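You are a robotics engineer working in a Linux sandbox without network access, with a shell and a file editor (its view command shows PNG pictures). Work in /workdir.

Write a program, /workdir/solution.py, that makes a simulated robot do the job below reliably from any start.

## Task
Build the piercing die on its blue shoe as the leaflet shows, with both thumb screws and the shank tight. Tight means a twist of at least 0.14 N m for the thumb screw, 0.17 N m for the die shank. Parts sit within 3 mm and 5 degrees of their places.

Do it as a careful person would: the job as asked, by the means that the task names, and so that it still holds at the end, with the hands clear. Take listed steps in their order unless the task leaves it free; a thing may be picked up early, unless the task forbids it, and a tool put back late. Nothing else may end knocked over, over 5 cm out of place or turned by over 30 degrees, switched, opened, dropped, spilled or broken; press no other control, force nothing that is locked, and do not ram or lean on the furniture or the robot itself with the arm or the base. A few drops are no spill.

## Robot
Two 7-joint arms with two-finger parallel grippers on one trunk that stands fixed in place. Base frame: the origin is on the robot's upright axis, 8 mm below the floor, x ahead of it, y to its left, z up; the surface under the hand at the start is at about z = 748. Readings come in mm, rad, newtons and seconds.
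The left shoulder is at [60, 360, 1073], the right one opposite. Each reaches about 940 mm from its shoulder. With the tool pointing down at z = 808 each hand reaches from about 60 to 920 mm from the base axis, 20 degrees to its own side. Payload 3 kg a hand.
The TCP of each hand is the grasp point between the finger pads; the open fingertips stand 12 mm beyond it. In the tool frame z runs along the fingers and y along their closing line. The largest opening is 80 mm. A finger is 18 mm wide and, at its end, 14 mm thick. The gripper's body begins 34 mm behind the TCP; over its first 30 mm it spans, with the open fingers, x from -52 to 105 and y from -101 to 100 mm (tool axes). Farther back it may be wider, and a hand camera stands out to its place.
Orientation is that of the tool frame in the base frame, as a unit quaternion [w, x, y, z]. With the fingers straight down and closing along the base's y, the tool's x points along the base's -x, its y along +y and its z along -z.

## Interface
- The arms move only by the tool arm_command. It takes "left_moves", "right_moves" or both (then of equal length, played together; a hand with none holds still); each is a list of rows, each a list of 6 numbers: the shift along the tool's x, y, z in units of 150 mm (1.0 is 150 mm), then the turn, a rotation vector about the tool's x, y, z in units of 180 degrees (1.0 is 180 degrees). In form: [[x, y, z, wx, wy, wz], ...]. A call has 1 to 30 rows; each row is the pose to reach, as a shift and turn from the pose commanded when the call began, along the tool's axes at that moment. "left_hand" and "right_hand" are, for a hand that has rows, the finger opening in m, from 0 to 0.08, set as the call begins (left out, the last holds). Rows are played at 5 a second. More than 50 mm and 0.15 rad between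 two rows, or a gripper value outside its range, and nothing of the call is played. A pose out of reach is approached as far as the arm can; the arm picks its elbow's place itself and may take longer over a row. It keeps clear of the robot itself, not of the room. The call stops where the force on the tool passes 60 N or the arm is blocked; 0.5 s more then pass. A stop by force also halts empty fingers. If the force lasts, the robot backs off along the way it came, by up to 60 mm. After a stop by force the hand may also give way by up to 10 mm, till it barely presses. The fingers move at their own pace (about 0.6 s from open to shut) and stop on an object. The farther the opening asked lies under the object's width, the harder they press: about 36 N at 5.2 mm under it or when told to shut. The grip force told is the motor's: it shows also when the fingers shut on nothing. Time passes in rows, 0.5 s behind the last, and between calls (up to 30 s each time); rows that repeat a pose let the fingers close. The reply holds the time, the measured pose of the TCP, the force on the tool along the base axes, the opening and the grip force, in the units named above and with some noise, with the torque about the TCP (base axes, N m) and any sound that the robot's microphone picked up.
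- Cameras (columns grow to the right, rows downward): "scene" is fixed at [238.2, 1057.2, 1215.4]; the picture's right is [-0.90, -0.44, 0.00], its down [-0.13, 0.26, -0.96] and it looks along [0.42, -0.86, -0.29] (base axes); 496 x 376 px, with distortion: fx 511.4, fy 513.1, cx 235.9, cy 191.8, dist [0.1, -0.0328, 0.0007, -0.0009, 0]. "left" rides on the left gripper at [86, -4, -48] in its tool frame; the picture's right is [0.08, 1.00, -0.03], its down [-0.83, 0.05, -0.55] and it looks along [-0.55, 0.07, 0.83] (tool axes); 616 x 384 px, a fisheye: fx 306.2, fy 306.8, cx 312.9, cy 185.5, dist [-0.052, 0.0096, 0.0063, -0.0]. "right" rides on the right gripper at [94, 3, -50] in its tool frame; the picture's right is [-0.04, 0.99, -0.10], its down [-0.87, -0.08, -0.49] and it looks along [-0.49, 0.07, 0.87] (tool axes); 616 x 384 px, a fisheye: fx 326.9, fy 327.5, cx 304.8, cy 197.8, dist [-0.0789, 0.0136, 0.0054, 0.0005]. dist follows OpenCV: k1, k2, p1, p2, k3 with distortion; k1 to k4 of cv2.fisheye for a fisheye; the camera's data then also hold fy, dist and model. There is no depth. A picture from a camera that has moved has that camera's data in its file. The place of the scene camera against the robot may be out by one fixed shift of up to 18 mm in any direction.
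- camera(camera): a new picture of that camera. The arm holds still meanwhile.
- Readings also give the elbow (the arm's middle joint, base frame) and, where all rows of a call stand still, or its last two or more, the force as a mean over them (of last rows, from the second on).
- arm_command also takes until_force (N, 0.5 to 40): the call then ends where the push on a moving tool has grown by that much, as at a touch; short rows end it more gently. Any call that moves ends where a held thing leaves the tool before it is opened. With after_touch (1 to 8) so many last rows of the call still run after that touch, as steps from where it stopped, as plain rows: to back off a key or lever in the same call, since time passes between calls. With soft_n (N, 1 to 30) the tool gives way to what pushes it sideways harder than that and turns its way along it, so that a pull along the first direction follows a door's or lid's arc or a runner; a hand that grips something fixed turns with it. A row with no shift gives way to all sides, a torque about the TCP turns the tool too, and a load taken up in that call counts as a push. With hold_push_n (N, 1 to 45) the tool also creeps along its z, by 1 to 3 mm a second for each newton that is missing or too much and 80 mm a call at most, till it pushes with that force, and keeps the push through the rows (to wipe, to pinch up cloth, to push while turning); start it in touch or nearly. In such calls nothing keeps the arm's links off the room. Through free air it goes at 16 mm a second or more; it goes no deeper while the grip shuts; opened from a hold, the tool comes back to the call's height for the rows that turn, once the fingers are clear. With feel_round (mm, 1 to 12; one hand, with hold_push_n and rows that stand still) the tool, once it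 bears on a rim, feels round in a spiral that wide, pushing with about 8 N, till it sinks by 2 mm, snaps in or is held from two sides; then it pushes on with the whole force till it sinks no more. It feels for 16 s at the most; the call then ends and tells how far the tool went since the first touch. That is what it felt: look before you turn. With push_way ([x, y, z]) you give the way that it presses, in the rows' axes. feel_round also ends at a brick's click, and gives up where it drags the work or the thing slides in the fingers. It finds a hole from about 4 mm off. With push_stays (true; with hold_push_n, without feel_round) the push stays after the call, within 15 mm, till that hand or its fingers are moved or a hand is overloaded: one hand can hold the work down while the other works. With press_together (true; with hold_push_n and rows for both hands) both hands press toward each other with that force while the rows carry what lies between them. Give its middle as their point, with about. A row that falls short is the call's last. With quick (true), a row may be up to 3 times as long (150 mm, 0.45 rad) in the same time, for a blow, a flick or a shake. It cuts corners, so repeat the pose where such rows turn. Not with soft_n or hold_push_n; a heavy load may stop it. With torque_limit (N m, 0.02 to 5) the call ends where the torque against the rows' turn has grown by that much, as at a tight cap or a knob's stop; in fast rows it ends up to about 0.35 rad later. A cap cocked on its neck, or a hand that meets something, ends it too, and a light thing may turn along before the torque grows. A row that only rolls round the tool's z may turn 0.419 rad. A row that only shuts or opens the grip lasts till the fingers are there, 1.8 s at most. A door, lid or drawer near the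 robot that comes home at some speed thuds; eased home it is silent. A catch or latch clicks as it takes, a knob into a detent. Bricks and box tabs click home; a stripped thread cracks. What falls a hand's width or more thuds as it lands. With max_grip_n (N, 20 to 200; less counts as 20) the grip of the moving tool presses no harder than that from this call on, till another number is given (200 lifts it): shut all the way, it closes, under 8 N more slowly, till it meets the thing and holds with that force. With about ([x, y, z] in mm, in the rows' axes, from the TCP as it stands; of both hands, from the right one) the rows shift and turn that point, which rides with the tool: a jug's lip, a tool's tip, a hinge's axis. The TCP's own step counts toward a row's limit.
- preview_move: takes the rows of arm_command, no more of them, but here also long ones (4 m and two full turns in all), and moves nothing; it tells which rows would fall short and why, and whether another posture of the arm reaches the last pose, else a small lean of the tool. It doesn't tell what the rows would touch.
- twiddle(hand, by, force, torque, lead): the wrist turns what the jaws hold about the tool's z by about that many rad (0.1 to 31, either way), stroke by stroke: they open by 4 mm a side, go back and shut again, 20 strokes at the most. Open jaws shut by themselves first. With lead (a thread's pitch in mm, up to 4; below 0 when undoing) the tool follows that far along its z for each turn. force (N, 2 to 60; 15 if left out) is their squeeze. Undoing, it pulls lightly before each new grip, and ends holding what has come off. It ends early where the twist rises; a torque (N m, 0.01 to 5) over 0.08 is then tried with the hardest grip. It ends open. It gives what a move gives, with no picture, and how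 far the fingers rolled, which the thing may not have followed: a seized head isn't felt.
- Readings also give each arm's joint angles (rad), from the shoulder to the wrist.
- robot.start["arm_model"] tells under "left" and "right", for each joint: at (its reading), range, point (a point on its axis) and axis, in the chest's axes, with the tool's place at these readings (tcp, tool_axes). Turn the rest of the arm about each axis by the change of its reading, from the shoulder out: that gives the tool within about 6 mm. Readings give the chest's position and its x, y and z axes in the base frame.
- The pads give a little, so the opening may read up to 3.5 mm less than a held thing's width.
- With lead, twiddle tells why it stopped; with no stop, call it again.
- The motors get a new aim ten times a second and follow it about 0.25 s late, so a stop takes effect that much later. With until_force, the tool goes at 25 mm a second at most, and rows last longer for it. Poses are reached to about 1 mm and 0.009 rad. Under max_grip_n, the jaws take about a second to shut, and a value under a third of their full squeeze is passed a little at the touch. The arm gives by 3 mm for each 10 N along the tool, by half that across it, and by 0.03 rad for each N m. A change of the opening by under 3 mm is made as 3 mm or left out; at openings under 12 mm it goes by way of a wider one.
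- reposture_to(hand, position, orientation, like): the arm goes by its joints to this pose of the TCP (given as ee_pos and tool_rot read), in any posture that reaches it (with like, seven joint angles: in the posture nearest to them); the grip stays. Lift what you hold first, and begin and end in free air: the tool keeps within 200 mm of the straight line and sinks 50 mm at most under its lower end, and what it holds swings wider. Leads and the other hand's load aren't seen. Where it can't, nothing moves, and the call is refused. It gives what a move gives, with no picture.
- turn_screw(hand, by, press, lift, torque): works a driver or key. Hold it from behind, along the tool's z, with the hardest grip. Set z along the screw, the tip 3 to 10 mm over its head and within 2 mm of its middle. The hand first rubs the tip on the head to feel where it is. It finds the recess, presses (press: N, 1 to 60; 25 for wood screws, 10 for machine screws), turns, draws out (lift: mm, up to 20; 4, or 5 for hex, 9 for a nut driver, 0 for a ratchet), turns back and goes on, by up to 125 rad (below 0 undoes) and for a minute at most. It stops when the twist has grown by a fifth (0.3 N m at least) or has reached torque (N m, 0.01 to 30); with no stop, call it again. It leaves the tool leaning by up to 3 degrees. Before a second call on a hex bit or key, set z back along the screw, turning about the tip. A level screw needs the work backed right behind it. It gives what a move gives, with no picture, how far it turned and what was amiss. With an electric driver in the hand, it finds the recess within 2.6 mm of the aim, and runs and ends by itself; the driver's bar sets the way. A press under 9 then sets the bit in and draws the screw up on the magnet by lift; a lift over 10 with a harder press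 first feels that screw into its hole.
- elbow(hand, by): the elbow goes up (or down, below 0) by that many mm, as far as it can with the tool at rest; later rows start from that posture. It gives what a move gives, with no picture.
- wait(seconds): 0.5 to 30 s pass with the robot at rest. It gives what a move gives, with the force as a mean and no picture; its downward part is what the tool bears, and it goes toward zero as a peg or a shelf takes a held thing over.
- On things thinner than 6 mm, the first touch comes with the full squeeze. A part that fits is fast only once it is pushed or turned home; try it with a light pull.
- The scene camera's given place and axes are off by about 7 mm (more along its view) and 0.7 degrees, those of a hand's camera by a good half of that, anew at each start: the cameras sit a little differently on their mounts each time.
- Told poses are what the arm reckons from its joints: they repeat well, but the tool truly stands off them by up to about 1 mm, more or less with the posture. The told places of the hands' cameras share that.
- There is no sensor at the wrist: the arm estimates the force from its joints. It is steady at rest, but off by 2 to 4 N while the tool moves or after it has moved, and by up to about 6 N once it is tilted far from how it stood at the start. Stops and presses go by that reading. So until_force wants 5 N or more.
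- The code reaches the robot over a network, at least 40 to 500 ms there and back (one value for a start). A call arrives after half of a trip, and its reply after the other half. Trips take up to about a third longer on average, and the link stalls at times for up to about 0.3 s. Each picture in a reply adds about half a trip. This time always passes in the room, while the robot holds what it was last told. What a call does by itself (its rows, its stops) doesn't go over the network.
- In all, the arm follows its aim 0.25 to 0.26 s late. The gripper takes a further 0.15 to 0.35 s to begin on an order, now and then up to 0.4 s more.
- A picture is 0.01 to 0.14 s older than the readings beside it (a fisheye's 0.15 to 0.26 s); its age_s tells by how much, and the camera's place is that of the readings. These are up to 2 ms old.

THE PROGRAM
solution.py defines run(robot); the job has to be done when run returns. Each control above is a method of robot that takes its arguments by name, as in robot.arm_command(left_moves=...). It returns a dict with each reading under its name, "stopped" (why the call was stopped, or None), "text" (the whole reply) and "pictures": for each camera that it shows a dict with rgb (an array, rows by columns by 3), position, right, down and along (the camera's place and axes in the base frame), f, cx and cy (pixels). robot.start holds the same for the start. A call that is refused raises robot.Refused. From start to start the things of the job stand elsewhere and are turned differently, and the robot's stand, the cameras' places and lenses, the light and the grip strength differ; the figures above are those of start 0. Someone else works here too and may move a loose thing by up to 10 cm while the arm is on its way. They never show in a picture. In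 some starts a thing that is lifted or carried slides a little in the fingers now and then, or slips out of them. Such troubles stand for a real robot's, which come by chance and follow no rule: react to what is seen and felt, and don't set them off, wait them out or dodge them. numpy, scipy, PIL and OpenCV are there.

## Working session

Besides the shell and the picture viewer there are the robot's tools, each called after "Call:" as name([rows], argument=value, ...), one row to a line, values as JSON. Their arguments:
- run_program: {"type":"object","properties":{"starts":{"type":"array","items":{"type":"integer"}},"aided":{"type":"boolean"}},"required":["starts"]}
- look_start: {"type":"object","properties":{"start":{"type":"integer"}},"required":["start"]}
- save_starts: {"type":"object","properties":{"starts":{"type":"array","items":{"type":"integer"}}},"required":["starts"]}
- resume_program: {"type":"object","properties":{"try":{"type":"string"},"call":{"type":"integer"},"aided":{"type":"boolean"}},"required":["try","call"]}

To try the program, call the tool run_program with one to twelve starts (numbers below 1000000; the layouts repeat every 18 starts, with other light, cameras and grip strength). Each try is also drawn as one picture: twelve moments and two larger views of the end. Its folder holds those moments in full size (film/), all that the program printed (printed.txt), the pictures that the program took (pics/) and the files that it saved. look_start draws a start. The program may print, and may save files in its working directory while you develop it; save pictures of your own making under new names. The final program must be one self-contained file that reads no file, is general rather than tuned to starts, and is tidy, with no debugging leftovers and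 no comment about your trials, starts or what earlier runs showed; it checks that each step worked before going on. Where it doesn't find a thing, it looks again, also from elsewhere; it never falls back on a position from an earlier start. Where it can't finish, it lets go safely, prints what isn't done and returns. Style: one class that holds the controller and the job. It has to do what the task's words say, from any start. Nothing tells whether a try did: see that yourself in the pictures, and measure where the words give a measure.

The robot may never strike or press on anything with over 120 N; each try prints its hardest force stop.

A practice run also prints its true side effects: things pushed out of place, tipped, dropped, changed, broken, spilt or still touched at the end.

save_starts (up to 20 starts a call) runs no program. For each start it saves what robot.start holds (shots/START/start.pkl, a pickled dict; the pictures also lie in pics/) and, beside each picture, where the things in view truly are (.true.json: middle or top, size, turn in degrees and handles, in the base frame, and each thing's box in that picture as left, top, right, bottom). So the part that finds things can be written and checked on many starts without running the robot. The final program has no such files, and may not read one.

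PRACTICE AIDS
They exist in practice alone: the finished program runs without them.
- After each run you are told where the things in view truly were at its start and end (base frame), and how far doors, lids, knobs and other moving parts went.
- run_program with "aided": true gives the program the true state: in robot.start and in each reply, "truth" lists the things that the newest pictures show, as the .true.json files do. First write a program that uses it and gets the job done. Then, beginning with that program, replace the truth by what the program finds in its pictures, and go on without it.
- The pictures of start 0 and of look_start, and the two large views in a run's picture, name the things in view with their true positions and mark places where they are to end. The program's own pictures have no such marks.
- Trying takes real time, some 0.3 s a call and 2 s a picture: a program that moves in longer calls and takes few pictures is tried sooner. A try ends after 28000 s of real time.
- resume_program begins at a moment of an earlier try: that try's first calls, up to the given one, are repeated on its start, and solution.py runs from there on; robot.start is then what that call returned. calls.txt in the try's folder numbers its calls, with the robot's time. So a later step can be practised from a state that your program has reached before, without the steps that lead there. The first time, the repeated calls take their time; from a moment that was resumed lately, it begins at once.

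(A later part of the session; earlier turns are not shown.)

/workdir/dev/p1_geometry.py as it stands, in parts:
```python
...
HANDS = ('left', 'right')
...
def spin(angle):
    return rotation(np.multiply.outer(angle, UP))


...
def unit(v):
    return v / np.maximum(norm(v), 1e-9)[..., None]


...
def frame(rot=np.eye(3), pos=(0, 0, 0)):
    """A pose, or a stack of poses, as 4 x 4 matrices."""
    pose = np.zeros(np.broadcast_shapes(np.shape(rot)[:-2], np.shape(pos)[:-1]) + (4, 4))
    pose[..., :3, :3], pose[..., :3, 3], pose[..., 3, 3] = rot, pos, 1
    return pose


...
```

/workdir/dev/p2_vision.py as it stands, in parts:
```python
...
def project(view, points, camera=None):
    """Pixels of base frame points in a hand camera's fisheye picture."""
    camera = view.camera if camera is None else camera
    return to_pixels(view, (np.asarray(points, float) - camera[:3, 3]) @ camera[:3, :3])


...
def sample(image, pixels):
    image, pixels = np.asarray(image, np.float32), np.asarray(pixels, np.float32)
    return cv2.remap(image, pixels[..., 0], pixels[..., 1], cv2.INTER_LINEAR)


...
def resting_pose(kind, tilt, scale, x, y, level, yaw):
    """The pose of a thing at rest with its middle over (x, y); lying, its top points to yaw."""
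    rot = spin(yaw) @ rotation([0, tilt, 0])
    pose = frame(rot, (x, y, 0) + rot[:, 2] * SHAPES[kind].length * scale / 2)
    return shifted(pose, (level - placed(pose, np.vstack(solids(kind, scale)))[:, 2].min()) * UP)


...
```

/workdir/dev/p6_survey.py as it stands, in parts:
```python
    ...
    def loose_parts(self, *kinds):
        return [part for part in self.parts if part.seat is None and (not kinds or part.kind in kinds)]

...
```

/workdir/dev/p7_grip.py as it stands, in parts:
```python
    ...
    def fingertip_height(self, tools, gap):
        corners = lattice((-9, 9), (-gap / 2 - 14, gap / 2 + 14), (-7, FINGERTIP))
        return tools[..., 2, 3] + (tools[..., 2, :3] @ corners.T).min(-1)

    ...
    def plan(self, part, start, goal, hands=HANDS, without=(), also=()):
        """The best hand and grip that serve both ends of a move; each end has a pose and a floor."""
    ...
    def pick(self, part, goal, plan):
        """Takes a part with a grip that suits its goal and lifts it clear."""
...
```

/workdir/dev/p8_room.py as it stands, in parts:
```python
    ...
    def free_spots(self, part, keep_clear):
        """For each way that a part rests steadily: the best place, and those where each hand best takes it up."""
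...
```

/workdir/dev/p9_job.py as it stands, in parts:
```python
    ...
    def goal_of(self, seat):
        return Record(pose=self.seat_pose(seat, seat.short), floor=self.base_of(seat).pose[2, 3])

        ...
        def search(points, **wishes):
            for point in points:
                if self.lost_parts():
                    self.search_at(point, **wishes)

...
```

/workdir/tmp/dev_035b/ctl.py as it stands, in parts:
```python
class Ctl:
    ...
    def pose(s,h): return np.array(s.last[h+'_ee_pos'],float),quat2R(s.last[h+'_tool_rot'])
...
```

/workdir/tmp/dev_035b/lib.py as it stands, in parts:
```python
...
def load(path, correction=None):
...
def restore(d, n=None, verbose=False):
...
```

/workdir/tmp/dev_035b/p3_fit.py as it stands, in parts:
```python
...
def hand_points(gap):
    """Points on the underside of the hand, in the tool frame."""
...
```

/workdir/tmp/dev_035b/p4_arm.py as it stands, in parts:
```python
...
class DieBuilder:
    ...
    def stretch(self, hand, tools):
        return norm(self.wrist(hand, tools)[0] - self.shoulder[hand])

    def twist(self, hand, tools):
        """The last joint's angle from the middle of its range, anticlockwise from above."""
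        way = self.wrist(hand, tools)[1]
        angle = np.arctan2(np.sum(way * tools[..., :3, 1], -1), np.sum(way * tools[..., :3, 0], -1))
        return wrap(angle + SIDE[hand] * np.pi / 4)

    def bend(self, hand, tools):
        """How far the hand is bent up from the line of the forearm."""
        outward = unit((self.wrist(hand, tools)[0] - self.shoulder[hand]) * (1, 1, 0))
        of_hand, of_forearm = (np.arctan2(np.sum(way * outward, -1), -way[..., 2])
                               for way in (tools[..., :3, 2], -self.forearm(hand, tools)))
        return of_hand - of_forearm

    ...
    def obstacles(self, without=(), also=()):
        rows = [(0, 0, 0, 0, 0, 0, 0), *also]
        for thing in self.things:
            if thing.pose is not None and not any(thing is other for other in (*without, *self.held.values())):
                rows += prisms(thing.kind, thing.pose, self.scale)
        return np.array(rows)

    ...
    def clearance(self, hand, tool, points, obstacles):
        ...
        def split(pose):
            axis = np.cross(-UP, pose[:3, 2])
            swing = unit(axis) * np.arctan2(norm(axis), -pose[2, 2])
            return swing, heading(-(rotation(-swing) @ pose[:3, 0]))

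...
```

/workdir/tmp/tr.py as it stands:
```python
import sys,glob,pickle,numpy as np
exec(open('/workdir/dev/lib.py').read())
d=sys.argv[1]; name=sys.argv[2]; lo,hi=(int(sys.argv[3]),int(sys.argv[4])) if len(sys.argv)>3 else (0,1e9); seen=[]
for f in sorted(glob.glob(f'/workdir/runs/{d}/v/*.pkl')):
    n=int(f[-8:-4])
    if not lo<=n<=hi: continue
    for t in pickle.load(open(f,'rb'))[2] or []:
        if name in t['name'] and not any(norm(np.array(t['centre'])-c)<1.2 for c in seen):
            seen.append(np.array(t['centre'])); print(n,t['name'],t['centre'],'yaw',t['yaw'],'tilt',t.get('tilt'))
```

```bash
cd /workdir; sed -n 484,493p runs/037_start344/log.txt | cut -c1-200; cat > tmp/t50.py <<'E'
exec(open('/workdir/dev/lib.py').read())
import time
d='runs/037_start344'
ns=sorted(int(f[-8:-4]) for f in glob.glob(d+'/v/*.pkl')); print([n for n in ns if 295<n<345])
b=restore(d,[n for n in ns if n>325][0]); part=b.loose_parts('stop pin')[0]
seat=[s for s in b.seats if s.kind=='stop pin'][0]; goal=b.goal_of(seat)
f=lambda p:p and (p.hand,float(round(p.cost,1)),p.pick[:3,2],p.place[:3,2],float(round(p.width,1)))
print(b.level,b.scale, {h:len(b.unreached[h]) for h in HANDS})
for x,y in ((794,174),(829,187),(700,250)):
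    part.pose=resting_pose('stop pin',np.pi,b.scale,x,y,b.level,0); part.floor=b.level
    print(x,y,'self',f(b.plan(part,part,part)))
    spots=list(b.free_spots(part,()))
    for s in spots:
        print('  ',s.pose[:3,3].round(),s.pose[:3,2],f(b.plan(part,part,s)),f(b.plan(part,s,goal)))
    break
E
python tmp/t50.py
```

```text
[648 t1293 r1154] cand stop pin 2 0.993 0.741 817.880 197.994 0.000 0.992 1.000 0.546
[648 t1293 r1155] cand stop pin 2 0.215 0.234 816.380 182.994 0.000 0.889 1.000 0.000
[648 t1293 r1155] cand stop pin 3 0.715 0.293 810.380 191.994 0.000 0.876 1.000 0.031
[648 t1293 r1155] cand stop pin 3 0.129 0.060 804.380 181.494 0.000 0.838 1.000 0.000
[648 t1293 r1155] found stop pin 0.546 [805.64 185.46 748.35] 0.000 0 
[648 t1293 r1155] confirm stop pin 0.775 [0.78 0.74] [805.57 185.63 748.02] [-0.07  0.17 -0.33]
[648 t1293 r1156] plan stop pin left 4.875 [-6.36  0.    8.49] [ 0.49  0.51 -0.71] [ 0.7   0.12 -0.71]
[651 t1299 r1159] confirm stop pin 0.769 [0.73 0.73 0.8 ] [805.37 185.71 747.86] [-0.2   0.08 -0.16]
[652 t1302 r1161]   stage [ 0.31  0.18 22.52] [ 0.5 -1.5  2.4]
[653 t1304 r1162]   stage [ 0.41 -0.12 -0.48] [ 0.6 -2.1  2.8]
[297, 311, 314, 317, 320, 325, 328, 331]
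742.6284495199202 0.9392994895465309 {'left': 0, 'right': 0}
794 174 self None
   [770. 172. 778.] [0. 0. 1.] None ('left', 0.5, array([ 0.,  0., -1.]), array([ 0.,  0., -1.]), 13.2)
   [575.  97. 778.] [0. 0. 1.] None ('left', 0.5, array([ 0.,  0., -1.]), array([ 0.,  0., -1.]), 13.2)
   [803. 172. 749.] [1. 0. 0.] None None
   [593. 455. 749.] [1. 0. 0.] None None
   [798. 184. 749.] [0.71 0.71 0.  ] None None
   [603. 497. 749.] [0.71 0.71 0.  ] None ('left', 3.5, array([-0.56, -0.56, -0.61]), array([ 0.1 , -0.6 , -0.79]), 13.2)
   [ 618. -233.  749.] [0.71 0.71 0.  ] None None
   [575. 502. 749.] [0. 1. 0.] None ('left', 3.5, array([-0.  , -0.79, -0.61]), array([ 0.1 , -0.6 , -0.79]), 13.2)
   [590.  10. 749.] [0. 1. 0.] None None
   [770. 189. 749.] [0. 1. 0.] None None
   [562. 110. 749.] [-0.71  0.71  0.  ] None None
   [772. 184. 749.] [-0.71  0.71  0.  ] None None
   [577. 497. 749.] [-0.71  0.71  0.  ] None ('left', 3.7, array([ 0.56, -0.56, -0.61]), array([ 0.1 , -0.6 , -0.79]), 13.2)
   [782. 186. 749.] [-1.  0.  0.] None None
   [557.  97. 749.] [-1.  0.  0.] None ('right', 3.7, array([ 0.79, -0.  , -0.61]), array([-0.21,  0.57, -0.79]), 13.2)
   [767. 172. 749.] [-1.  0.  0.] None None
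   [802. 174. 749.] [-0.71 -0.71  0.  ] None ('left', 3.5, array([ 0.56,  0.56, -0.61]), array([ 0.1 , -0.6 , -0.79]), 13.2)
   [772. 159. 749.] [-0.71 -0.71  0.  ] None None
   [502. 383. 749.] [-0.71 -0.71  0.  ] None None
   [770. 154. 749.] [-0. -1.  0.] None None
   [515. 392. 749.] [-0. -1.  0.] None None
   [785.  49. 749.] [-0. -1.  0.] None None
   [783. 159. 749.] [ 0.71 -0.71  0.  ] None None
   [558. 144. 749.] [ 0.71 -0.71  0.  ] None None
```

```bash
cd /workdir; cat > tmp/t51.py <<'E'
exec(open('/workdir/dev/lib.py').read())
d='runs/037_start344'
b=restore(d,297); part=b.loose_parts('stop pin')[0]
seat=[s for s in b.seats if s.kind=='stop pin'][0]; goal=b.goal_of(seat)
part.pose=frame(part.pose[:3,:3],(805.57,185.63,748.02)); print(part.pose)
for dyaw in (0,0.03):
  part.pose=frame(spin(dyaw)@part.pose[:3,:3],part.pose[:3,3])
  p=b.plan(part,part,goal); print(p.cost,p.place[:3,2])
  print(b.stretch('left',p.place),b.twist('left',p.place),b.bend('left',p.place),b.clearance('left',p.place,hand_points(p.width+8),b.obstacles([part])), b.fingertip_height(p.place,p.width)-goal.floor)
E
python tmp/t51.py; cat tmp/ed.py
```

```text
[[  1.     0.     0.   805.57]
 [ -0.     1.     0.   185.63]
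 [  0.     0.     1.   748.02]
 [  0.     0.     0.     1.  ]]
2.7332643762872406 [ 0.04 -0.12 -0.99]
620.5525833426486 -0.061762083254711886 -0.8762863174123331 26.349712661743638 20.349712661743638
2.734213082009257 [ 0.04 -0.12 -0.99]
620.5525833426486 -0.061762083254711886 -0.8762863174123331 26.349712661743638 20.349712661743638
def sub(f,a,b):
    f='/workdir/'+f; s=open(f).read(); assert s.count(a)==1,(f,a,s.count(a)); open(f,'w').write(s.replace(a,b))
```

```bash
cd /workdir; cat > tmp/t51.py <<'E'
exec(open('/workdir/dev/lib.py').read())
d='runs/037_start344'
b=restore(d,297); part=b.loose_parts('stop pin')[0]
seat=[s for s in b.seats if s.kind=='stop pin'][0]; goal=b.goal_of(seat)
for dyaw in (0,0.03):
  part.pose=resting_pose('stop pin',np.pi/2,b.scale,817.9,198,b.level-0.9,np.radians(226)+dyaw)
  p=b.plan(part,part,goal); print(p.cost,p.place[:3,2],(np.linalg.inv(p.pick)@p.pose)[:3,3])
  print(b.stretch('left',p.place),b.twist('left',p.place),b.bend('left',p.place),b.clearance('left',p.place,hand_points(p.width+8),b.obstacles([part])), b.fingertip_height(p.place,p.width)-goal.floor)
E
python tmp/t51.py; ./ev 037_start344 1084 4000 | grep -E "post|GIVEUP" | cut -c1-130 | head -30
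```

```text
3.7921304538197855 [ 0.1  -0.6  -0.79] [-9.24 -0.    5.2 ]
583.2366265789341 -0.568447840713814 -0.4579845502327965 11.405060933656637 7.922693783636532
3.791595646590376 [ 0.1  -0.6  -0.79] [-9.24 -0.    5.2 ]
583.2366265789341 -0.568447840713814 -0.4579845502327965 11.405060933656637 7.922693783636532
[1084] INJECT post [671 120 887] 41
[1085] FAILURE the post slipped out of the fingers
[1093] found post 0.47 [670 120 874] 1.00 22 
[1105] confirm post 0.71 [0.72 0.71] [671 120 874] [ 0.64 0.32 -0.07]
[1108] confirm post 0.72 [0.72 0.71 0.73] [671 120 874] [-0.21 0.03 -0.26]
[1113] FAILURE the fingers did not get the post
[1129] confirm post 0.59 [0.71 0.07] [671 120 874] [ 0.05 -0.49 0.07]
[1129] FAILURE the post is no longer where it was
[1404] found post 0.33 [607 95 772] 0.00 23 
[1404] relay? post 3.64 ((5.35), (2.27))
[1410] confirm post 0.23 [0.35 0.24] [608 95 772] [ 0.4 -0.71 -0.04]
[1410] FAILURE the post is no longer where it was
[1410] GIVEUP the post is no longer where it was
[1412] relay? post None ((7.61), (2.29))
[1418] confirm post 0.62 [0.62 0.72] [632 229 750] [ 0.36 -0.18 -0.26]
[1418] FAILURE the post is no longer where it was
[1530] found post 0.41 [639 205 756] -0.20 21 
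[1530] relay? post None ((5.74), (2.29))
[1538] confirm post 0.08 [0.09 0.11] [638 205 756] [-0.3 0. 0.01]
[1538] FAILURE the post is no longer where it was
[1832] FAILURE the post is not found
[1940] found post 0.56 [727 129 875] 1.00 23 
[1965] confirm post 0.65 [0.71 0.59] [728 129 875 ] [ 0.98 0.09 -0.1 ]
[1968] confirm post 0.62 [0.71 0.59 0.55] [728 129 875] [ 0.01 0.02 -0.15]
[1973] FAILURE the fingers did not get the post
[1987] confirm post 0.65 [0.66 0.63] [728 129 875] [ 0.07 -0.07 -0.22]
[1990] confirm post 0.67 [0.66 0.63 0.7 ] [728 129 874] [-0.06 0.08 -0.19]
[1998] FAILURE the fingers did not get the post
[2012] confirm post 0.65 [0.63 0.66] [728 129 874] [ 0.16 -0.09 -0.2 ]
[2015] confirm post 0.63 [0.64 0.67 0.59] [728 129 874] [ 0.07 0.07 -0.24]
```

```bash
cd /workdir; python tmp/tr.py 037_start344 "guide post" | tail -14; cat tmp/where.py | head -20; python tmp/where.py 037_start344 1040 1135 660 150 770 110
```

```text
6 guide post [685.0, 384.0, 802.0] yaw 88.0 tilt 0
6 guide post [692.0, 333.0, 802.0] yaw 129.0 tilt 0
1418 guide post [630.0, 175.0, 750.0] yaw -3.0 tilt 90
1418 guide post [729.0, 129.0, 802.0] yaw 92.0 tilt 0
2041 guide post [730.0, 144.0, 802.0] yaw 94.0 tilt 0
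2055 guide post [766.0, 141.0, 802.0] yaw 99.0 tilt 0
exec(open('/workdir/dev/lib.py').read())
# where.py RUN from to x y z [half] : crops round a point in the pictures that show it
d='/workdir/runs/'+sys.argv[1]; lo,hi=map(int,sys.argv[2:4]); P=np.array(list(map(float,sys.argv[4:7]))); H=float(sys.argv[7]) if len(sys.argv)>7 else 50; ims=[]
for f in sorted(glob.glob(d+'/v/*.pkl')):
    n=int(f[-8:-4])
    if not lo<=n<=hi: continue
    v=Record(**pickle.load(open(f,'rb'))[0]); r=norm(v.camera[:3,3]-P); px=project(v,P[None])[0]
    if not(10<px[0]<606 and 10<px[1]<374): continue
    rgb=cv2.imdecode(v.rgb,1); z=120/(H*v.focal[0]/r)
    im=cv2.warpAffine((255*(rgb/255.)**0.75).astype('uint8'),np.array([[z,0,120-z*px[0]],[0,z,120-z*px[1]]]),(240,240),flags=cv2.INTER_CUBIC)
    cv2.putText(im,f'{n} d{r:.0f}',(3,14),0,0.5,(255,0,0),1); ims.append((r,n,im))
ims=[i[2] for i in sorted(sorted(ims,key=lambda i:i[0])[:10],key=lambda i:i[1])]
while len(ims)%5: ims.append(0*ims[0])
cv2.imwrite('/workdir/tmp/c.png',np.vstack([np.hstack(ims[i:i+5]) for i in range(0,len(ims),5)])[...,::-1])
```

View /workdir/tmp/c.png

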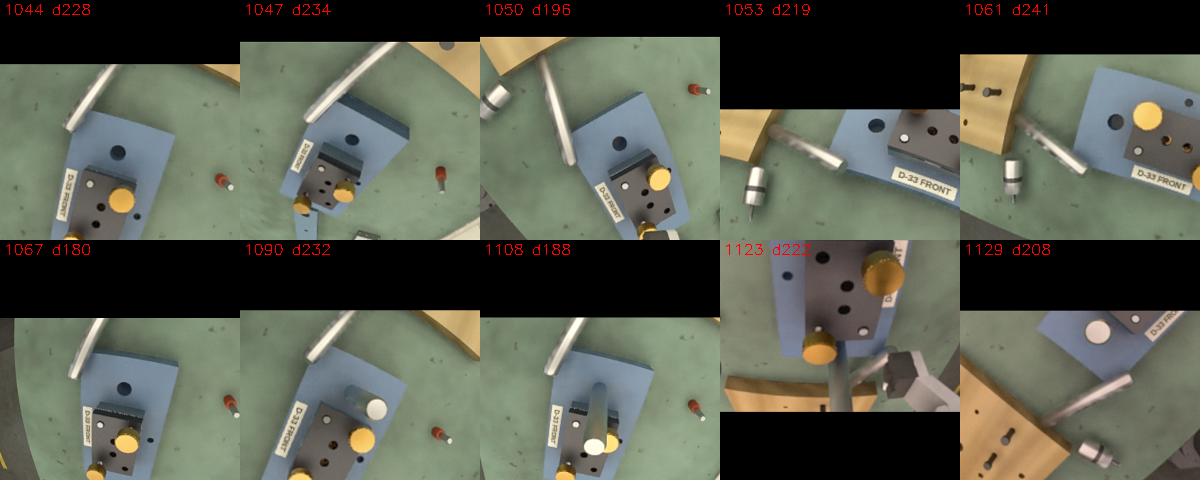

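```bash
cd /workdir; for t in 1047 1053 1061 1093 1137 1418; do W=130 ./lgr 037_start344 $t $t; done; grep -n "slab shoe" runs/037_start344/log.txt | awk '{print $1,$6,$7,$8,$9,$10}' | tail -8
```

```text
[1047 t2163] found post 0.33 [628.8 202.33 771.69] 0.00 22 
[1047 t2163] relay? post 3.91 ((5.61), (2.31))
[1053 t2190] confirm post 0.48 [0.62 0.48] [628.49 202.66 771.69] [-0.31 0.33 0. ]
[1053 t2190] FAILURE the post is no longer where it was
[1061 t2202] found post 0.41 [632.55 229.24 750.3 ] 0.00 0 
[1093 t2257] found post 0.47 [670.64 120.29 874.98] 1.00 22 
[1418 t2877] confirm post 0.62 [0.62 0.72] [632.91 229.05 750.05] [ 0.36 -0.18 -0.26]
[1418 t2877] FAILURE the post is no longer where it was
1916:[1946 0.099 [681.36 66.12 765.18] [0.87
1917:[1952 1.000 [719.38 73.65 764.37] [
1919:[1959 0.962 [718.41 73.34 764.06] [-0.96
1933:[1981 0.995 [719.15 73.59 763.9 ]
1949:[2006 0.996 [719.25 73.56 763.87] [
1966:[2030 0.992 [718.84 74.04 764.63] [-0.41
1972:[2044 0.980 [721.58 87.75 764.42] [
1978:[2058 0.916 [761.88 84.51 764.78] [
```

```bash
cd /workdir; for t in 1047 1053 1061 1093 1418; do grep -E "^\[$t " runs/037_start344/log.txt | grep cand | sed 's/ t[0-9]* r[0-9]*\]/]/' | awk '$NF>0.05' | cut -c1-110; done; grep -E "slab shoe" runs/037_start344/log.txt | awk '{n=substr($1,2)+0; if(n>1000&&n<1960) print $1,$6,$7,$8,$9}'; python tmp/tr.py 037_start344 "shoe" | tail -6; python tmp/tr.py 037_start344 "die plate" | tail -6;
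```

```text
[1047] cand post 2 0.596 0.775 624.800 169.000 14.416 0.993 0.468 0.235
[1047] cand post 2 0.449 0.714 630.800 200.500 0.000 0.984 0.182 0.073
[1047] cand post 2 0.680 0.586 625.103 147.776 21.757 0.978 1.000 0.330
[1047] cand post 2 0.397 0.347 626.603 114.776 21.757 0.861 1.000 0.071
[1047] cand post 2 0.313 0.572 630.955 229.697 21.853 0.877 0.418 0.094
[1047] cand post hole 0.000 [684.29 383.87 856.53] 1.000 0.500 0.100
[1047] cand post hole 0.907 [690.55 332.69 856.93] 1.000 0.500 0.100
[1053] cand post 2 0.696 0.461 623.299 154.833 21.757 0.938 1.000 0.200
[1053] cand post 2 0.420 0.423 629.299 186.333 21.757 0.784 1.000 0.118
[1061] cand post 2 0.695 0.707 621.990 172.162 0.000 0.970 0.933 0.417
[1061] cand post 2 0.503 0.689 629.490 202.162 0.000 0.977 0.648 0.254
[1061] cand post 2 0.667 0.487 625.103 147.776 21.757 0.940 1.000 0.222
[1061] cand post 2 0.396 0.332 625.103 116.276 21.757 0.927 1.000 0.065
[1061] cand post hole 0.000 [684.29 383.87 856.53] 1.000 0.500 0.100
[1061] cand post hole 0.000 [690.49 332.58 856.53] 1.000 0.500 0.100
[1093] cand post 2 0.289 0.425 504.800 109.000 0.000 0.489 1.000 0.066
[1093] cand post 2 0.263 0.517 509.300 74.500 0.000 0.493 1.000 0.099
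[1093] cand post 0 0.688 0.657 665.548 120.898 21.827 0.984 1.000 0.478
[1093] cand post 2 0.648 0.530 625.048 147.898 21.827 0.977 1.000 0.270
[1093] cand post 2 0.366 0.352 626.548 116.398 21.827 0.899 1.000 0.076
[1093] cand post 0 0.357 0.346 653.455 231.197 21.853 0.878 1.000 0.083
[1093] cand post 2 0.367 0.502 642.955 231.197 21.853 0.914 0.780 0.149
[1093] cand post 2 0.293 0.451 608.455 226.697 21.853 0.882 0.922 0.127
[1093] cand post hole 0.000 [684.29 383.87 856.53] 1.000 0.500 0.100
[1093] cand post hole 0.000 [690.49 332.58 856.53] 1.000 0.500 0.100
[1418] cand post 2 0.704 0.811 625.552 168.237 0.000 0.995 1.000 0.565
[1418] cand post 2 0.519 0.822 630.052 199.737 0.000 0.994 0.516 0.271
[1021 0.993 [680.1 64.78 764.39]
[1067 0.962 [680.05 64.9 764.46]
[1099 0.976 [679.87 65.57 764.63]
[1123 0.932 [680.49 65.08 765.16]
[1946 0.099 [681.36 66.12 765.18]
[1952 1.000 [719.38 73.65 764.37]
[1959 0.962 [718.41 73.34 764.06]
489 die plate [682.0, 65.0, 813.0] yaw -80.0 tilt 0
499 die plate [681.0, 65.0, 772.0] yaw -80.0 tilt 0
530 die plate [679.0, 64.0, 772.0] yaw -84.0 tilt 0
1418 die plate [719.0, 74.0, 772.0] yaw -100.0 tilt 0
2041 die plate [722.0, 88.0, 772.0] yaw -99.0 tilt 0
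2055 die plate [763.0, 84.0, 772.0] yaw -93.0 tilt 0
```

```bash
cd /workdir; head -3 runs/037_start344/trace.txt | cut -c1-250; awk '$1>=1108 && $1<=1131' runs/037_start344/trace.txt | cut -c1-200 | head -30; W=150 ./lgr 037_start344 1108 1131
```

```text
1 arm_command {'left_moves': 1, 'left_hand': 0.08} t1.0 [438.6, 337.9, 1028.5] F[0.0, -0.2, -0.1] M[0.04, 0.01, -0.03] gap 79.9 0.1 q7 0.052 
2 preview_move {'right_moves': 13}  every row is in reach
3 arm_command {'right_moves': 13} t5.0 [408.8, -570.2, 1022.5] F[0.8, -0.7, 0.4] M[0.08, 0.0, 0.26] gap 79.9 0.1 q7 -0.38 
1108 camera {'camera': 'left'}  taken
1109 arm_command {'left_moves': 1, 'left_hand': 0.025028791832744497} t2284.8 [671.2, 121.1, 912.2] F[0.5, -1.4, 3.0] M[0.17, -0.11, 0.1] gap 25.4 0.1 q7 -0.935 
1110 arm_command {'left_moves': 4, 'until_force': 10} t2286.9 [670.9, 120.1, 889.5] F[-0.2, -0.2, 3.1] M[0.05, -0.03, 0.12] gap 25.4 0.1 q7 -0.939 
1111 arm_command {'left_moves': 4, 'until_force': 10} t2289.0 [671.2, 120.2, 866.7] F[-0.5, -2.3, 3.5] M[0.16, 0.05, 0.1] gap 25.4 0.1 q7 -0.944 
1112 arm_command {'left_moves': 1, 'left_hand': 0.0} t2290.5 [671.6, 120.2, 868.3] F[-0.7, -0.6, 5.8] M[0.03, -0.1, 0.05] gap 0.0 32.5 q7 -0.944 
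1113 arm_command {'left_moves': 1, 'left_hand': 0.025028791832744497} t2292.0 [671.5, 120.2, 866.9] F[-0.9, -1.9, 3.2] M[0.1, -0.19, 0.13] gap 25.1 0.1 q7 -0.944 
1114 arm_command {'left_moves': 4} t2293.8 [671.0, 120.8, 906.7] F[1.7, -0.8, 1.6] M[0.02, 0.13, -0.23] gap 25.1 0.1 q7 -0.932 
1115 arm_command {'left_moves': 1, 'left_hand': 0.08} t2295.5 [671.0, 120.7, 906.7] F[1.6, -0.8, 1.9] M[0.03, 0.13, -0.22] gap 79.9 0.0 q7 -0.932 
1116 preview_move {'left_moves': 13}  every row is in reach
1117 arm_command {'left_moves': 13} t2300.4 [410.4, 570.1, 1022.5] F[0.1, -2.1, 1.3] M[0.2, 0.02, -0.03] gap 79.9 0.0 q7 -0.304 
1118 preview_move {'right_moves': 17}  every row is in reach
1119 arm_command {'right_moves': 20} t2305.9 [587.0, 83.6, 919.2] F[0.1, -1.5, 0.5] M[0.23, 0.04, 0.03] gap 79.9 0.1 q7 -0.545 
1120 camera {'camera': 'right'}  taken
1121 preview_move {'right_moves': 8}  every row is in reach
1122 arm_command {'right_moves': 11} t2310.7 [704.7, 70.4, 849.8] F[0.8, -0.6, 0.5] M[0.26, 0.1, 0.06] gap 79.9 0.1 q7 -1.016 
1123 camera {'camera': 'right'}  taken
1124 preview_move {'right_moves': 9}  every row is in reach
1125 arm_command {'right_moves': 12} t2315.4 [664.4, 122.4, 945.1] F[1.2, -1.8, -0.8] M[0.32, 0.14, 0.03] gap 79.9 0.1 q7 -0.627 
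1126 camera {'camera': 'right'}  taken
1127 preview_move {'right_moves': 12}  every row is in reach
1128 arm_command {'right_moves': 15} t2320.5 [607.3, 182.1, 920.2] F[1.1, -0.3, 1.0] M[0.18, 0.23, -0.09] gap 79.9 0.0 q7 -1.497 
1129 camera {'camera': 'right'}  taken
1130 arm_command {'right_moves': 4} t2323.5 [607.0, 181.6, 960.5] F[1.3, -1.4, -0.6] M[0.05, 0.11, -0.06] gap 79.9 0.0 q7 -1.508 
1131 arm_command {'right_moves': 1, 'right_hand': 0.08} t2324.7 [607.0, 181.6, 960.7] F[1.3, -1.4, -0.6] M[0.06, 0.11, -0.06] gap 79.9 0.0 q7 -1.508 
[1108 t2282] confirm post 0.72 [0.72 0.71 0.73] [671.07 120.63 874.65] [-0.21 0.03 -0.26]
[1112 t2290] grip 0.00 15.02 [ 0.44 -0. -7.95] [-0.7 -0.6 5.8]
[1113 t2292] FAILURE the fingers did not get the post
[1123 t2311] slab shoe 0.93 [680.49 65.08 765.16] [ 0.62 -0.5 0.53] 9.26
[1129 t2320] confirm post 0.59 [0.71 0.07] [671.12 120.15 874.72] [ 0.05 -0.49 0.07]
[1129 t2320] FAILURE the post is no longer where it was
```

```bash
cd /workdir; python - <<'E'
import re
for l in open('runs/037_start344/trace.txt'):
    n=int(l.split()[0])
    m=re.search(r'F\[(.*?)\]',l)
    if 1131<n<1420 and m:
        F=eval(m.group(1))
        if max(map(abs,F))>5 or 'stop' in l or 'leant' in l: print(l[:230])
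E
W=150 ./lgr 037_start344 1131 1404 | head -20
```

```text
[1173 t2391] visit post 0.47 [1062.44 -522.15 750.46]
[1179 t2404] visit post 0.16 [1049.88 -538.74 749.91]
[1185 t2412] visit post 0.06 [1021.84 -550.91 750.14]
[1191 t2420] visit post 0.00 [806.25 234.92 794.42]
[1193 t2428] REPOSTURE right [-0.96 -0.39 0.41 2.58 0.19 0.93 -0.69]
[1201 t2444] visit post 0.00 [814.27 186.71 794.51]
[1207 t2455] visit post 0.00 [819.18 154.53 794.29]
[1213 t2466] visit post 0.00 [456.92 624.73 794.41]
[1299 t2620] visit post 0.37 [ 969.21 -526.92 749.86]
[1305 t2635] visit post 0.36 [1026.42 -520.64 750.35]
[1311 t2644] visit post 0.00 [796.56 227.08 794.37]
[1319 t2664] visit post 0.00 [826.67 74.5 794.51]
[1325 t2674] visit post 0.00 [802.92 211.17 794.69]
[1331 t2685] visit post 0.00 [802.03 190.07 794.37]
[1365 t2737] visit post 0.31 [1010.62 -521.51 750.24]
[1372 t2755] visit post 0.12 [1028.65 -547.42 749.93]
[1378 t2763] visit post 0.06 [ 994.06 -554.92 749.96]
[1384 t2772] visit post 0.00 [809.23 211.11 794.61]
[1392 t2789] visit post 0.00 [804.54 247.63 794.64]
[1398 t2800] visit post 0.00 [806.43 220.9 794.39]
```

```bash
cd /workdir; ./ev 037_start339 100 4000 | grep -E "spring|GIVEUP" | cut -c1-110 | head -50; echo; ./ev 037_start340 100 4000 | grep -E "punch [^p]|GIVEUP" | cut -c1-110 | head -40
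```

```text
[710] found spring 0.68 [670 193 801 ] 1.00 0 
[710] confirm spring 0.84 [0.83 0.84] [670 193 800] [ 0.02 -0.04 -0.55]
[713] confirm spring 0.85 [0.82 0.88 0.82] [670 193 800] [-0.09 -0.04 -0.31]
[722] INJECT spring [670 83 931] 132
[723] FAILURE the spring slipped out of the fingers
[731] found spring 0.44 [670 83 826] 1.00 22 IN SEAT
[743] found spring 0.60 [883 188 802] 1.00 0 
[743] confirm spring 0.77 [0.77 0.76] [883 188 801] [-0.09 0.02 -0.64]
[746] confirm spring 0.71 [0.9 0.78 0.51] [883 188 801] [ 0.06 0.04 -0.38]
[775] SEATED spring 0.32 3.62 9.39 [(0.0)]
[775] FAILURE the spring is not in its seat
[939] FAILURE the spring is not found
[1101] FAILURE the spring is not found
[1266] FAILURE the spring is not found
[1434] found spring 0.50 [753 9.9 828] 1.00 22 IN SEAT

[836] confirm punch 0.87 [0.92 0.8 ] [650 350 792] [ 1.81 -1.04 -0.62]
[839] confirm punch 0.87 [0.92 0.8 0.84] [650 350 792] [-0.02 -0.05 -0.11]
[847] INJECT punch [650 104 906] 116
[848] FAILURE the punch slipped out of the fingers
[856] found punch 0.36 [649 107 843] -0.10 95 
[856] relay? punch None None
[856] NUDGE punch left [654 87 840] [-0.25 0.96 -0.1 ] [77 20 0. ] [635 82 854] [ 0. 0. -1.] [-0.97 -0.26 0. ]
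[872] found punch 0.54 [719 104 750] 0.10 -1 
[884] confirm punch 0.65 [0.69 0.58] [667 263 793] [ 1.46 -0.99 -0.07]
[887] confirm punch 0.71 [0.68 0.62 0.78] [667 263 792] [-0.02 -0.16 -0.31]
[904] SEATED punch 1.00 0.09 11 [(-0.6)]
[911] relay? punch None None
[911] NUDGE punch left [720 84 744] [-0.06 1. 0.05] [-4.63 79 0. ] [736 38 760] [-0.25 -0.08 -0.97] [ 0.92 0.3
[925] found punch 0.46 [715 128 750] 0.00 0 
[925] relay? punch None ((7.16), (4.15))
[931] found punch 0.62 [701 168 752] 0.00 0 
[931] confirm punch 0.80 [0.8 0.77] [701 168 752] [-0.01 -0. -0.03]
[931] FAILURE no grip serves the punch as it lies
[933] relay? punch None None
[933] NUDGE punch left [708 148 745] [-0.32 0.95 0.04] [ 2.8 39 0. ] [718 102 762] [-0.34 -0.07 -0.94] [ 0.92 
[949] found punch 0.39 [716 157 751] 0.00 0 
[949] relay? punch None ((6.69), (4.15))
[955] confirm punch 0.42 [0.44 0.42] [716 157 751 ] [-0.29 -0.28 0.01]
[955] FAILURE the punch is no longer where it was
[963] found punch 0.66 [691 192 751] 0.00 0 
[963] relay? punch None None
[963] NUDGE punch left [702 175 746] [-0.55 0.83 0.04] [ 66 -44 0. ] [672 211 761] [-0.14 -0.21 -0.97] [ 0.54 
[976] found punch 0.65 [757 162 751 ] 0.00 0 
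[988] found punch 0.60 [757 162 751 ] 0.00 0 
[988] confirm punch 0.77 [0.8 0.73] [757 162 751] [-0.11 0.1 -0.02]
[991] confirm punch 0.75 [0.76 0.73 0.72] [757 162 751] [ 0.24 -0.06 -0.09]
[1005] SEATED punch 0.93 -0.05 14 [(-0.6)]
```

```bash
cd /workdir; W=150 ./lgr 037_start339 746 790; for t in 783 1434; do grep -E "^\[$t " runs/037_start339/log.txt | grep cand | sed 's/ t[0-9]* r[0-9]*\]/]/' | cut -c1-110; done; grep "cand spring hole" runs/037_start339/log.txt | awk '{print $1,$7,$(NF-1),$NF}' | tr '\n' ';'; python tmp/tr.py 037_start339 "guide post" | tail -5; python tmp/tr.py 037_start339 "lift spring" | tail -4; python tmp/where.py 037_start339 755 800 752 9 810 60
```

```text
[746 t1231] confirm spring 0.71 [0.9 0.78 0.51] [883.81 188.21 801.11] [ 0.06 0.04 -0.38]
[751 t1239] grip 24.60 25.11 [-1.97 0. -4.61] [0.4 1.6 2.9]
[755 t1245] slab shoe 0.99 [712.1 46.56 765.45] [ 0. 0.02 -0.01] 48.25
[755 t1245] in hand spring 0.34 0.68 [-1.51 0.23 -0.36] -1.99
[759 t1251] touch spring left 91.99 of 91.15 [ 1.03 -0.14 92. ] [1.2 2. 3.9]
[760 t1255] wrung 12 [ 1.02 -0.32 91.72] [ 0.9 0.2 12.3]
[761 t1272] felt [ 0.66 1.73 92.01] [-1.2 -0.2 10.1]
[762 t1276] wrung 20 [ 0.57 1.48 91.63] [ 0.8 1.9 20.1]
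[763 t1292] felt [ 1.96 1.01 91.7 ] [-1.5 1.7 7.6]
[764 t1296] wrung 30 [-2.38 2.34 63.7 ] [-1. 1.7 0.5]
[775 t1312] SEATED spring 0.32 3.62 9.39 [(0.0)]
[775 t1312] FAILURE the spring is not in its seat
[783] cand spring 0 0.258 0.068 757.491 -6.111 22.324 0.914 1.000 0.000
[783] cand spring 0 0.219 0.282 763.491 7.389 22.324 0.897 0.642 0.015
[783] cand spring 2 0.323 0.159 742.491 1.389 22.324 0.969 1.000 0.000
[783] cand spring 2 0.262 0.179 770.991 7.389 22.324 0.841 1.000 0.000
[783] cand spring 0 0.143 0.238 737.991 20.889 47.439 0.969 0.685 0.000
[783] cand spring 0 0.090 0.174 686.991 79.389 47.439 0.921 0.487 0.000
[783] cand spring 2 0.286 0.272 733.491 16.389 47.439 0.790 0.917 0.012
[783] cand spring 2 0.237 0.153 683.991 76.389 47.439 0.982 0.801 0.000
[783] cand spring hole 0.378 [752.2   10.44 826.98] 1.000 0.840 0.000
[1434] cand spring 0 0.214 0.087 757.491 -6.111 22.324 0.975 0.951 0.000
[1434] cand spring 0 0.159 0.511 761.991 5.889 22.324 0.907 0.167 0.025
[1434] cand spring 2 0.243 0.295 755.991 1.389 21.762 0.973 0.199 0.006
[1434] cand spring 2 0.232 0.100 773.991 1.389 22.324 0.980 0.849 0.000
[1434] cand spring 2 0.162 0.551 733.491 16.389 50.949 0.612 0.000 0.000
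[1434] cand spring 2 0.071 0.004 706.491 19.389 59.009 0.958 0.069 0.000
[1434] cand spring hole 0.772 [753.36   9.9  828.19] 1.000 0.950 0.500
[731 0.768 0.939 0.444;[731 0.119 0.218 0.000;[783 0.378 0.840 0.000;[789 0.526 0.857 0.011;[825 0.885 0.557 0.086;[831 0.453 0.914 0.000;[837 0.638 0.656 0.000;[843 0.658 0.891 0.163;[849 0.000 0.500 0.067;[855 0.336 0.752 0.000;[861 0.486 0.863 0.003;[869 0.477 0.950 0.000;[909 0.561 0.860 0.000;[949 0.438 0.889 0.000;[955 0.553 0.858 0.000;[991 0.387 0.585 0.000;[997 0.418 0.870 0.000;[1003 0.000 0.500 0.067;[1009 0.735 0.859 0.253;[1015 0.580 0.660 0.039;[1021 0.401 0.812 0.000;[1027 0.580 0.707 0.225;[1035 0.601 0.889 0.003;[1073 0.527 0.874 0.000;[1111 0.627 0.885 0.023;[1117 0.468 0.902 0.000;[1153 0.000 0.500 0.067;[1159 0.544 0.773 0.122;[1165 0.633 0.506 0.069;[1171 0.571 0.932 0.000;[1177 0.921 0.684 0.100;[1183 0.482 0.788 0.000;[1189 0.542 0.826 0.076;[1197 0.641 0.904 0.168;[1235 0.568 0.900 0.000;[1276 0.662 0.964 0.058;[1282 0.639 0.966 0.000;[1318 0.000 0.500 0.000;[1324 0.459 0.912 0.000;[1330 0.000 0.500 0.067;[1336 0.607 0.868 0.000;[1342 0.606 0.688 0.100;[1348 0.472 0.802 0.000;[1354 0.573 0.760 0.127;[1362 0.556 0.866 0.000;[1398 0.586 0.981 0.125;[1434 0.772 0.950 0.500;1729 guide post [755.0, 10.0, 802.0] yaw -56.0 tilt 1
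1753 guide post [716.0, 134.0, 802.0] yaw 16.0 tilt 1
1753 guide post [800.0, 60.0, 802.0] yaw -55.0 tilt 1
1768 guide post [750.0, 172.0, 802.0] yaw 15.0 tilt 1
1768 guide post [834.0, 98.0, 802.0] yaw -55.0 tilt 0
1753 lift spring [716.0, 134.0, 795.0] yaw 74.0 tilt 0
1753 lift spring [800.0, 61.0, 795.0] yaw -68.0 tilt 0
1768 lift spring [751.0, 172.0, 795.0] yaw 74.0 tilt 0
1768 lift spring [834.0, 99.0, 795.0] yaw -68.0 tilt 0
```

View /workdir/tmp/c.png

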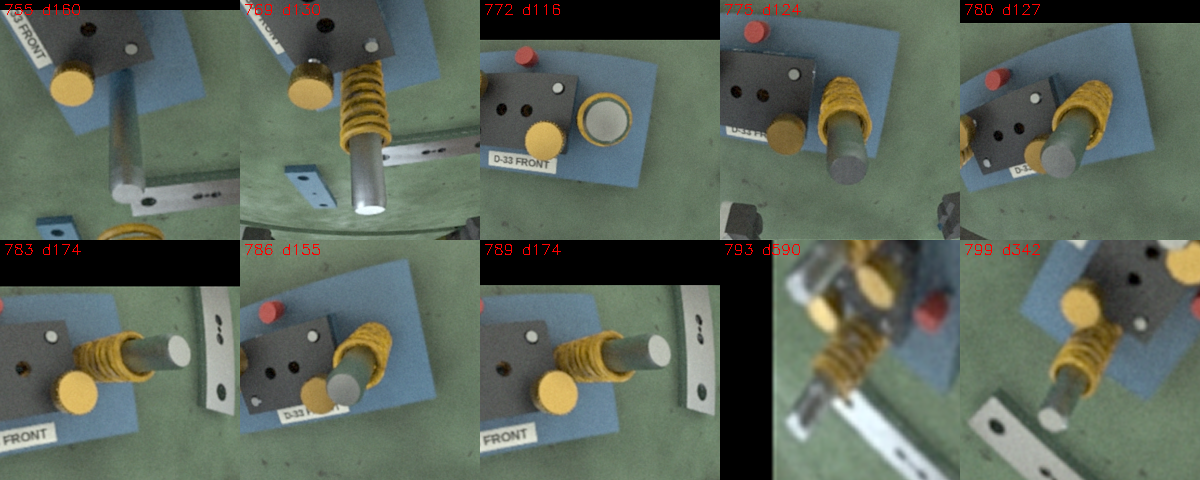

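```bash
cd /workdir; cat > tmp/t52.py <<'E'
exec(open('/workdir/dev/lib.py').read())
ims=[]
for r in sys.argv[1:]:
    d='runs/'+r; b=restore(d)
    views=[load(f,b.correction) for f in sorted(glob.glob(d+'/v/*.pkl'))[:8]]
    g=np.stack(np.meshgrid(np.arange(1150,380,-2.5),np.arange(720,-720,-2.5),[b.level],indexing='ij'),-1)[:,:,0]
    tot,w=0,1e-6
    for v in views:
        px=project(v,g); ray=v.camera[:3,3]-g; k=(unit(ray)[...,2]**6*sample(v.free,px))[...,None]
        tot=tot+k*sample(v.rgb,px); w=w+k
    im=np.uint8(np.clip(tot/w,0,255)).copy()
    cv2.polylines(im,[np.c_[(720-b.bench[:,1])/2.5,(1150-b.bench[:,0])/2.5].round().astype(np.int32)],True,(255,0,0))
    ims.append(im)
cv2.imwrite('tmp/c.png',np.vstack([np.hstack(ims[i:i+2]) for i in range(0,len(ims),2)])[...,::-1])
E
python tmp/t52.py 037_start344 037_start337 037_start342 037_start340
```

```text
(no output)
```

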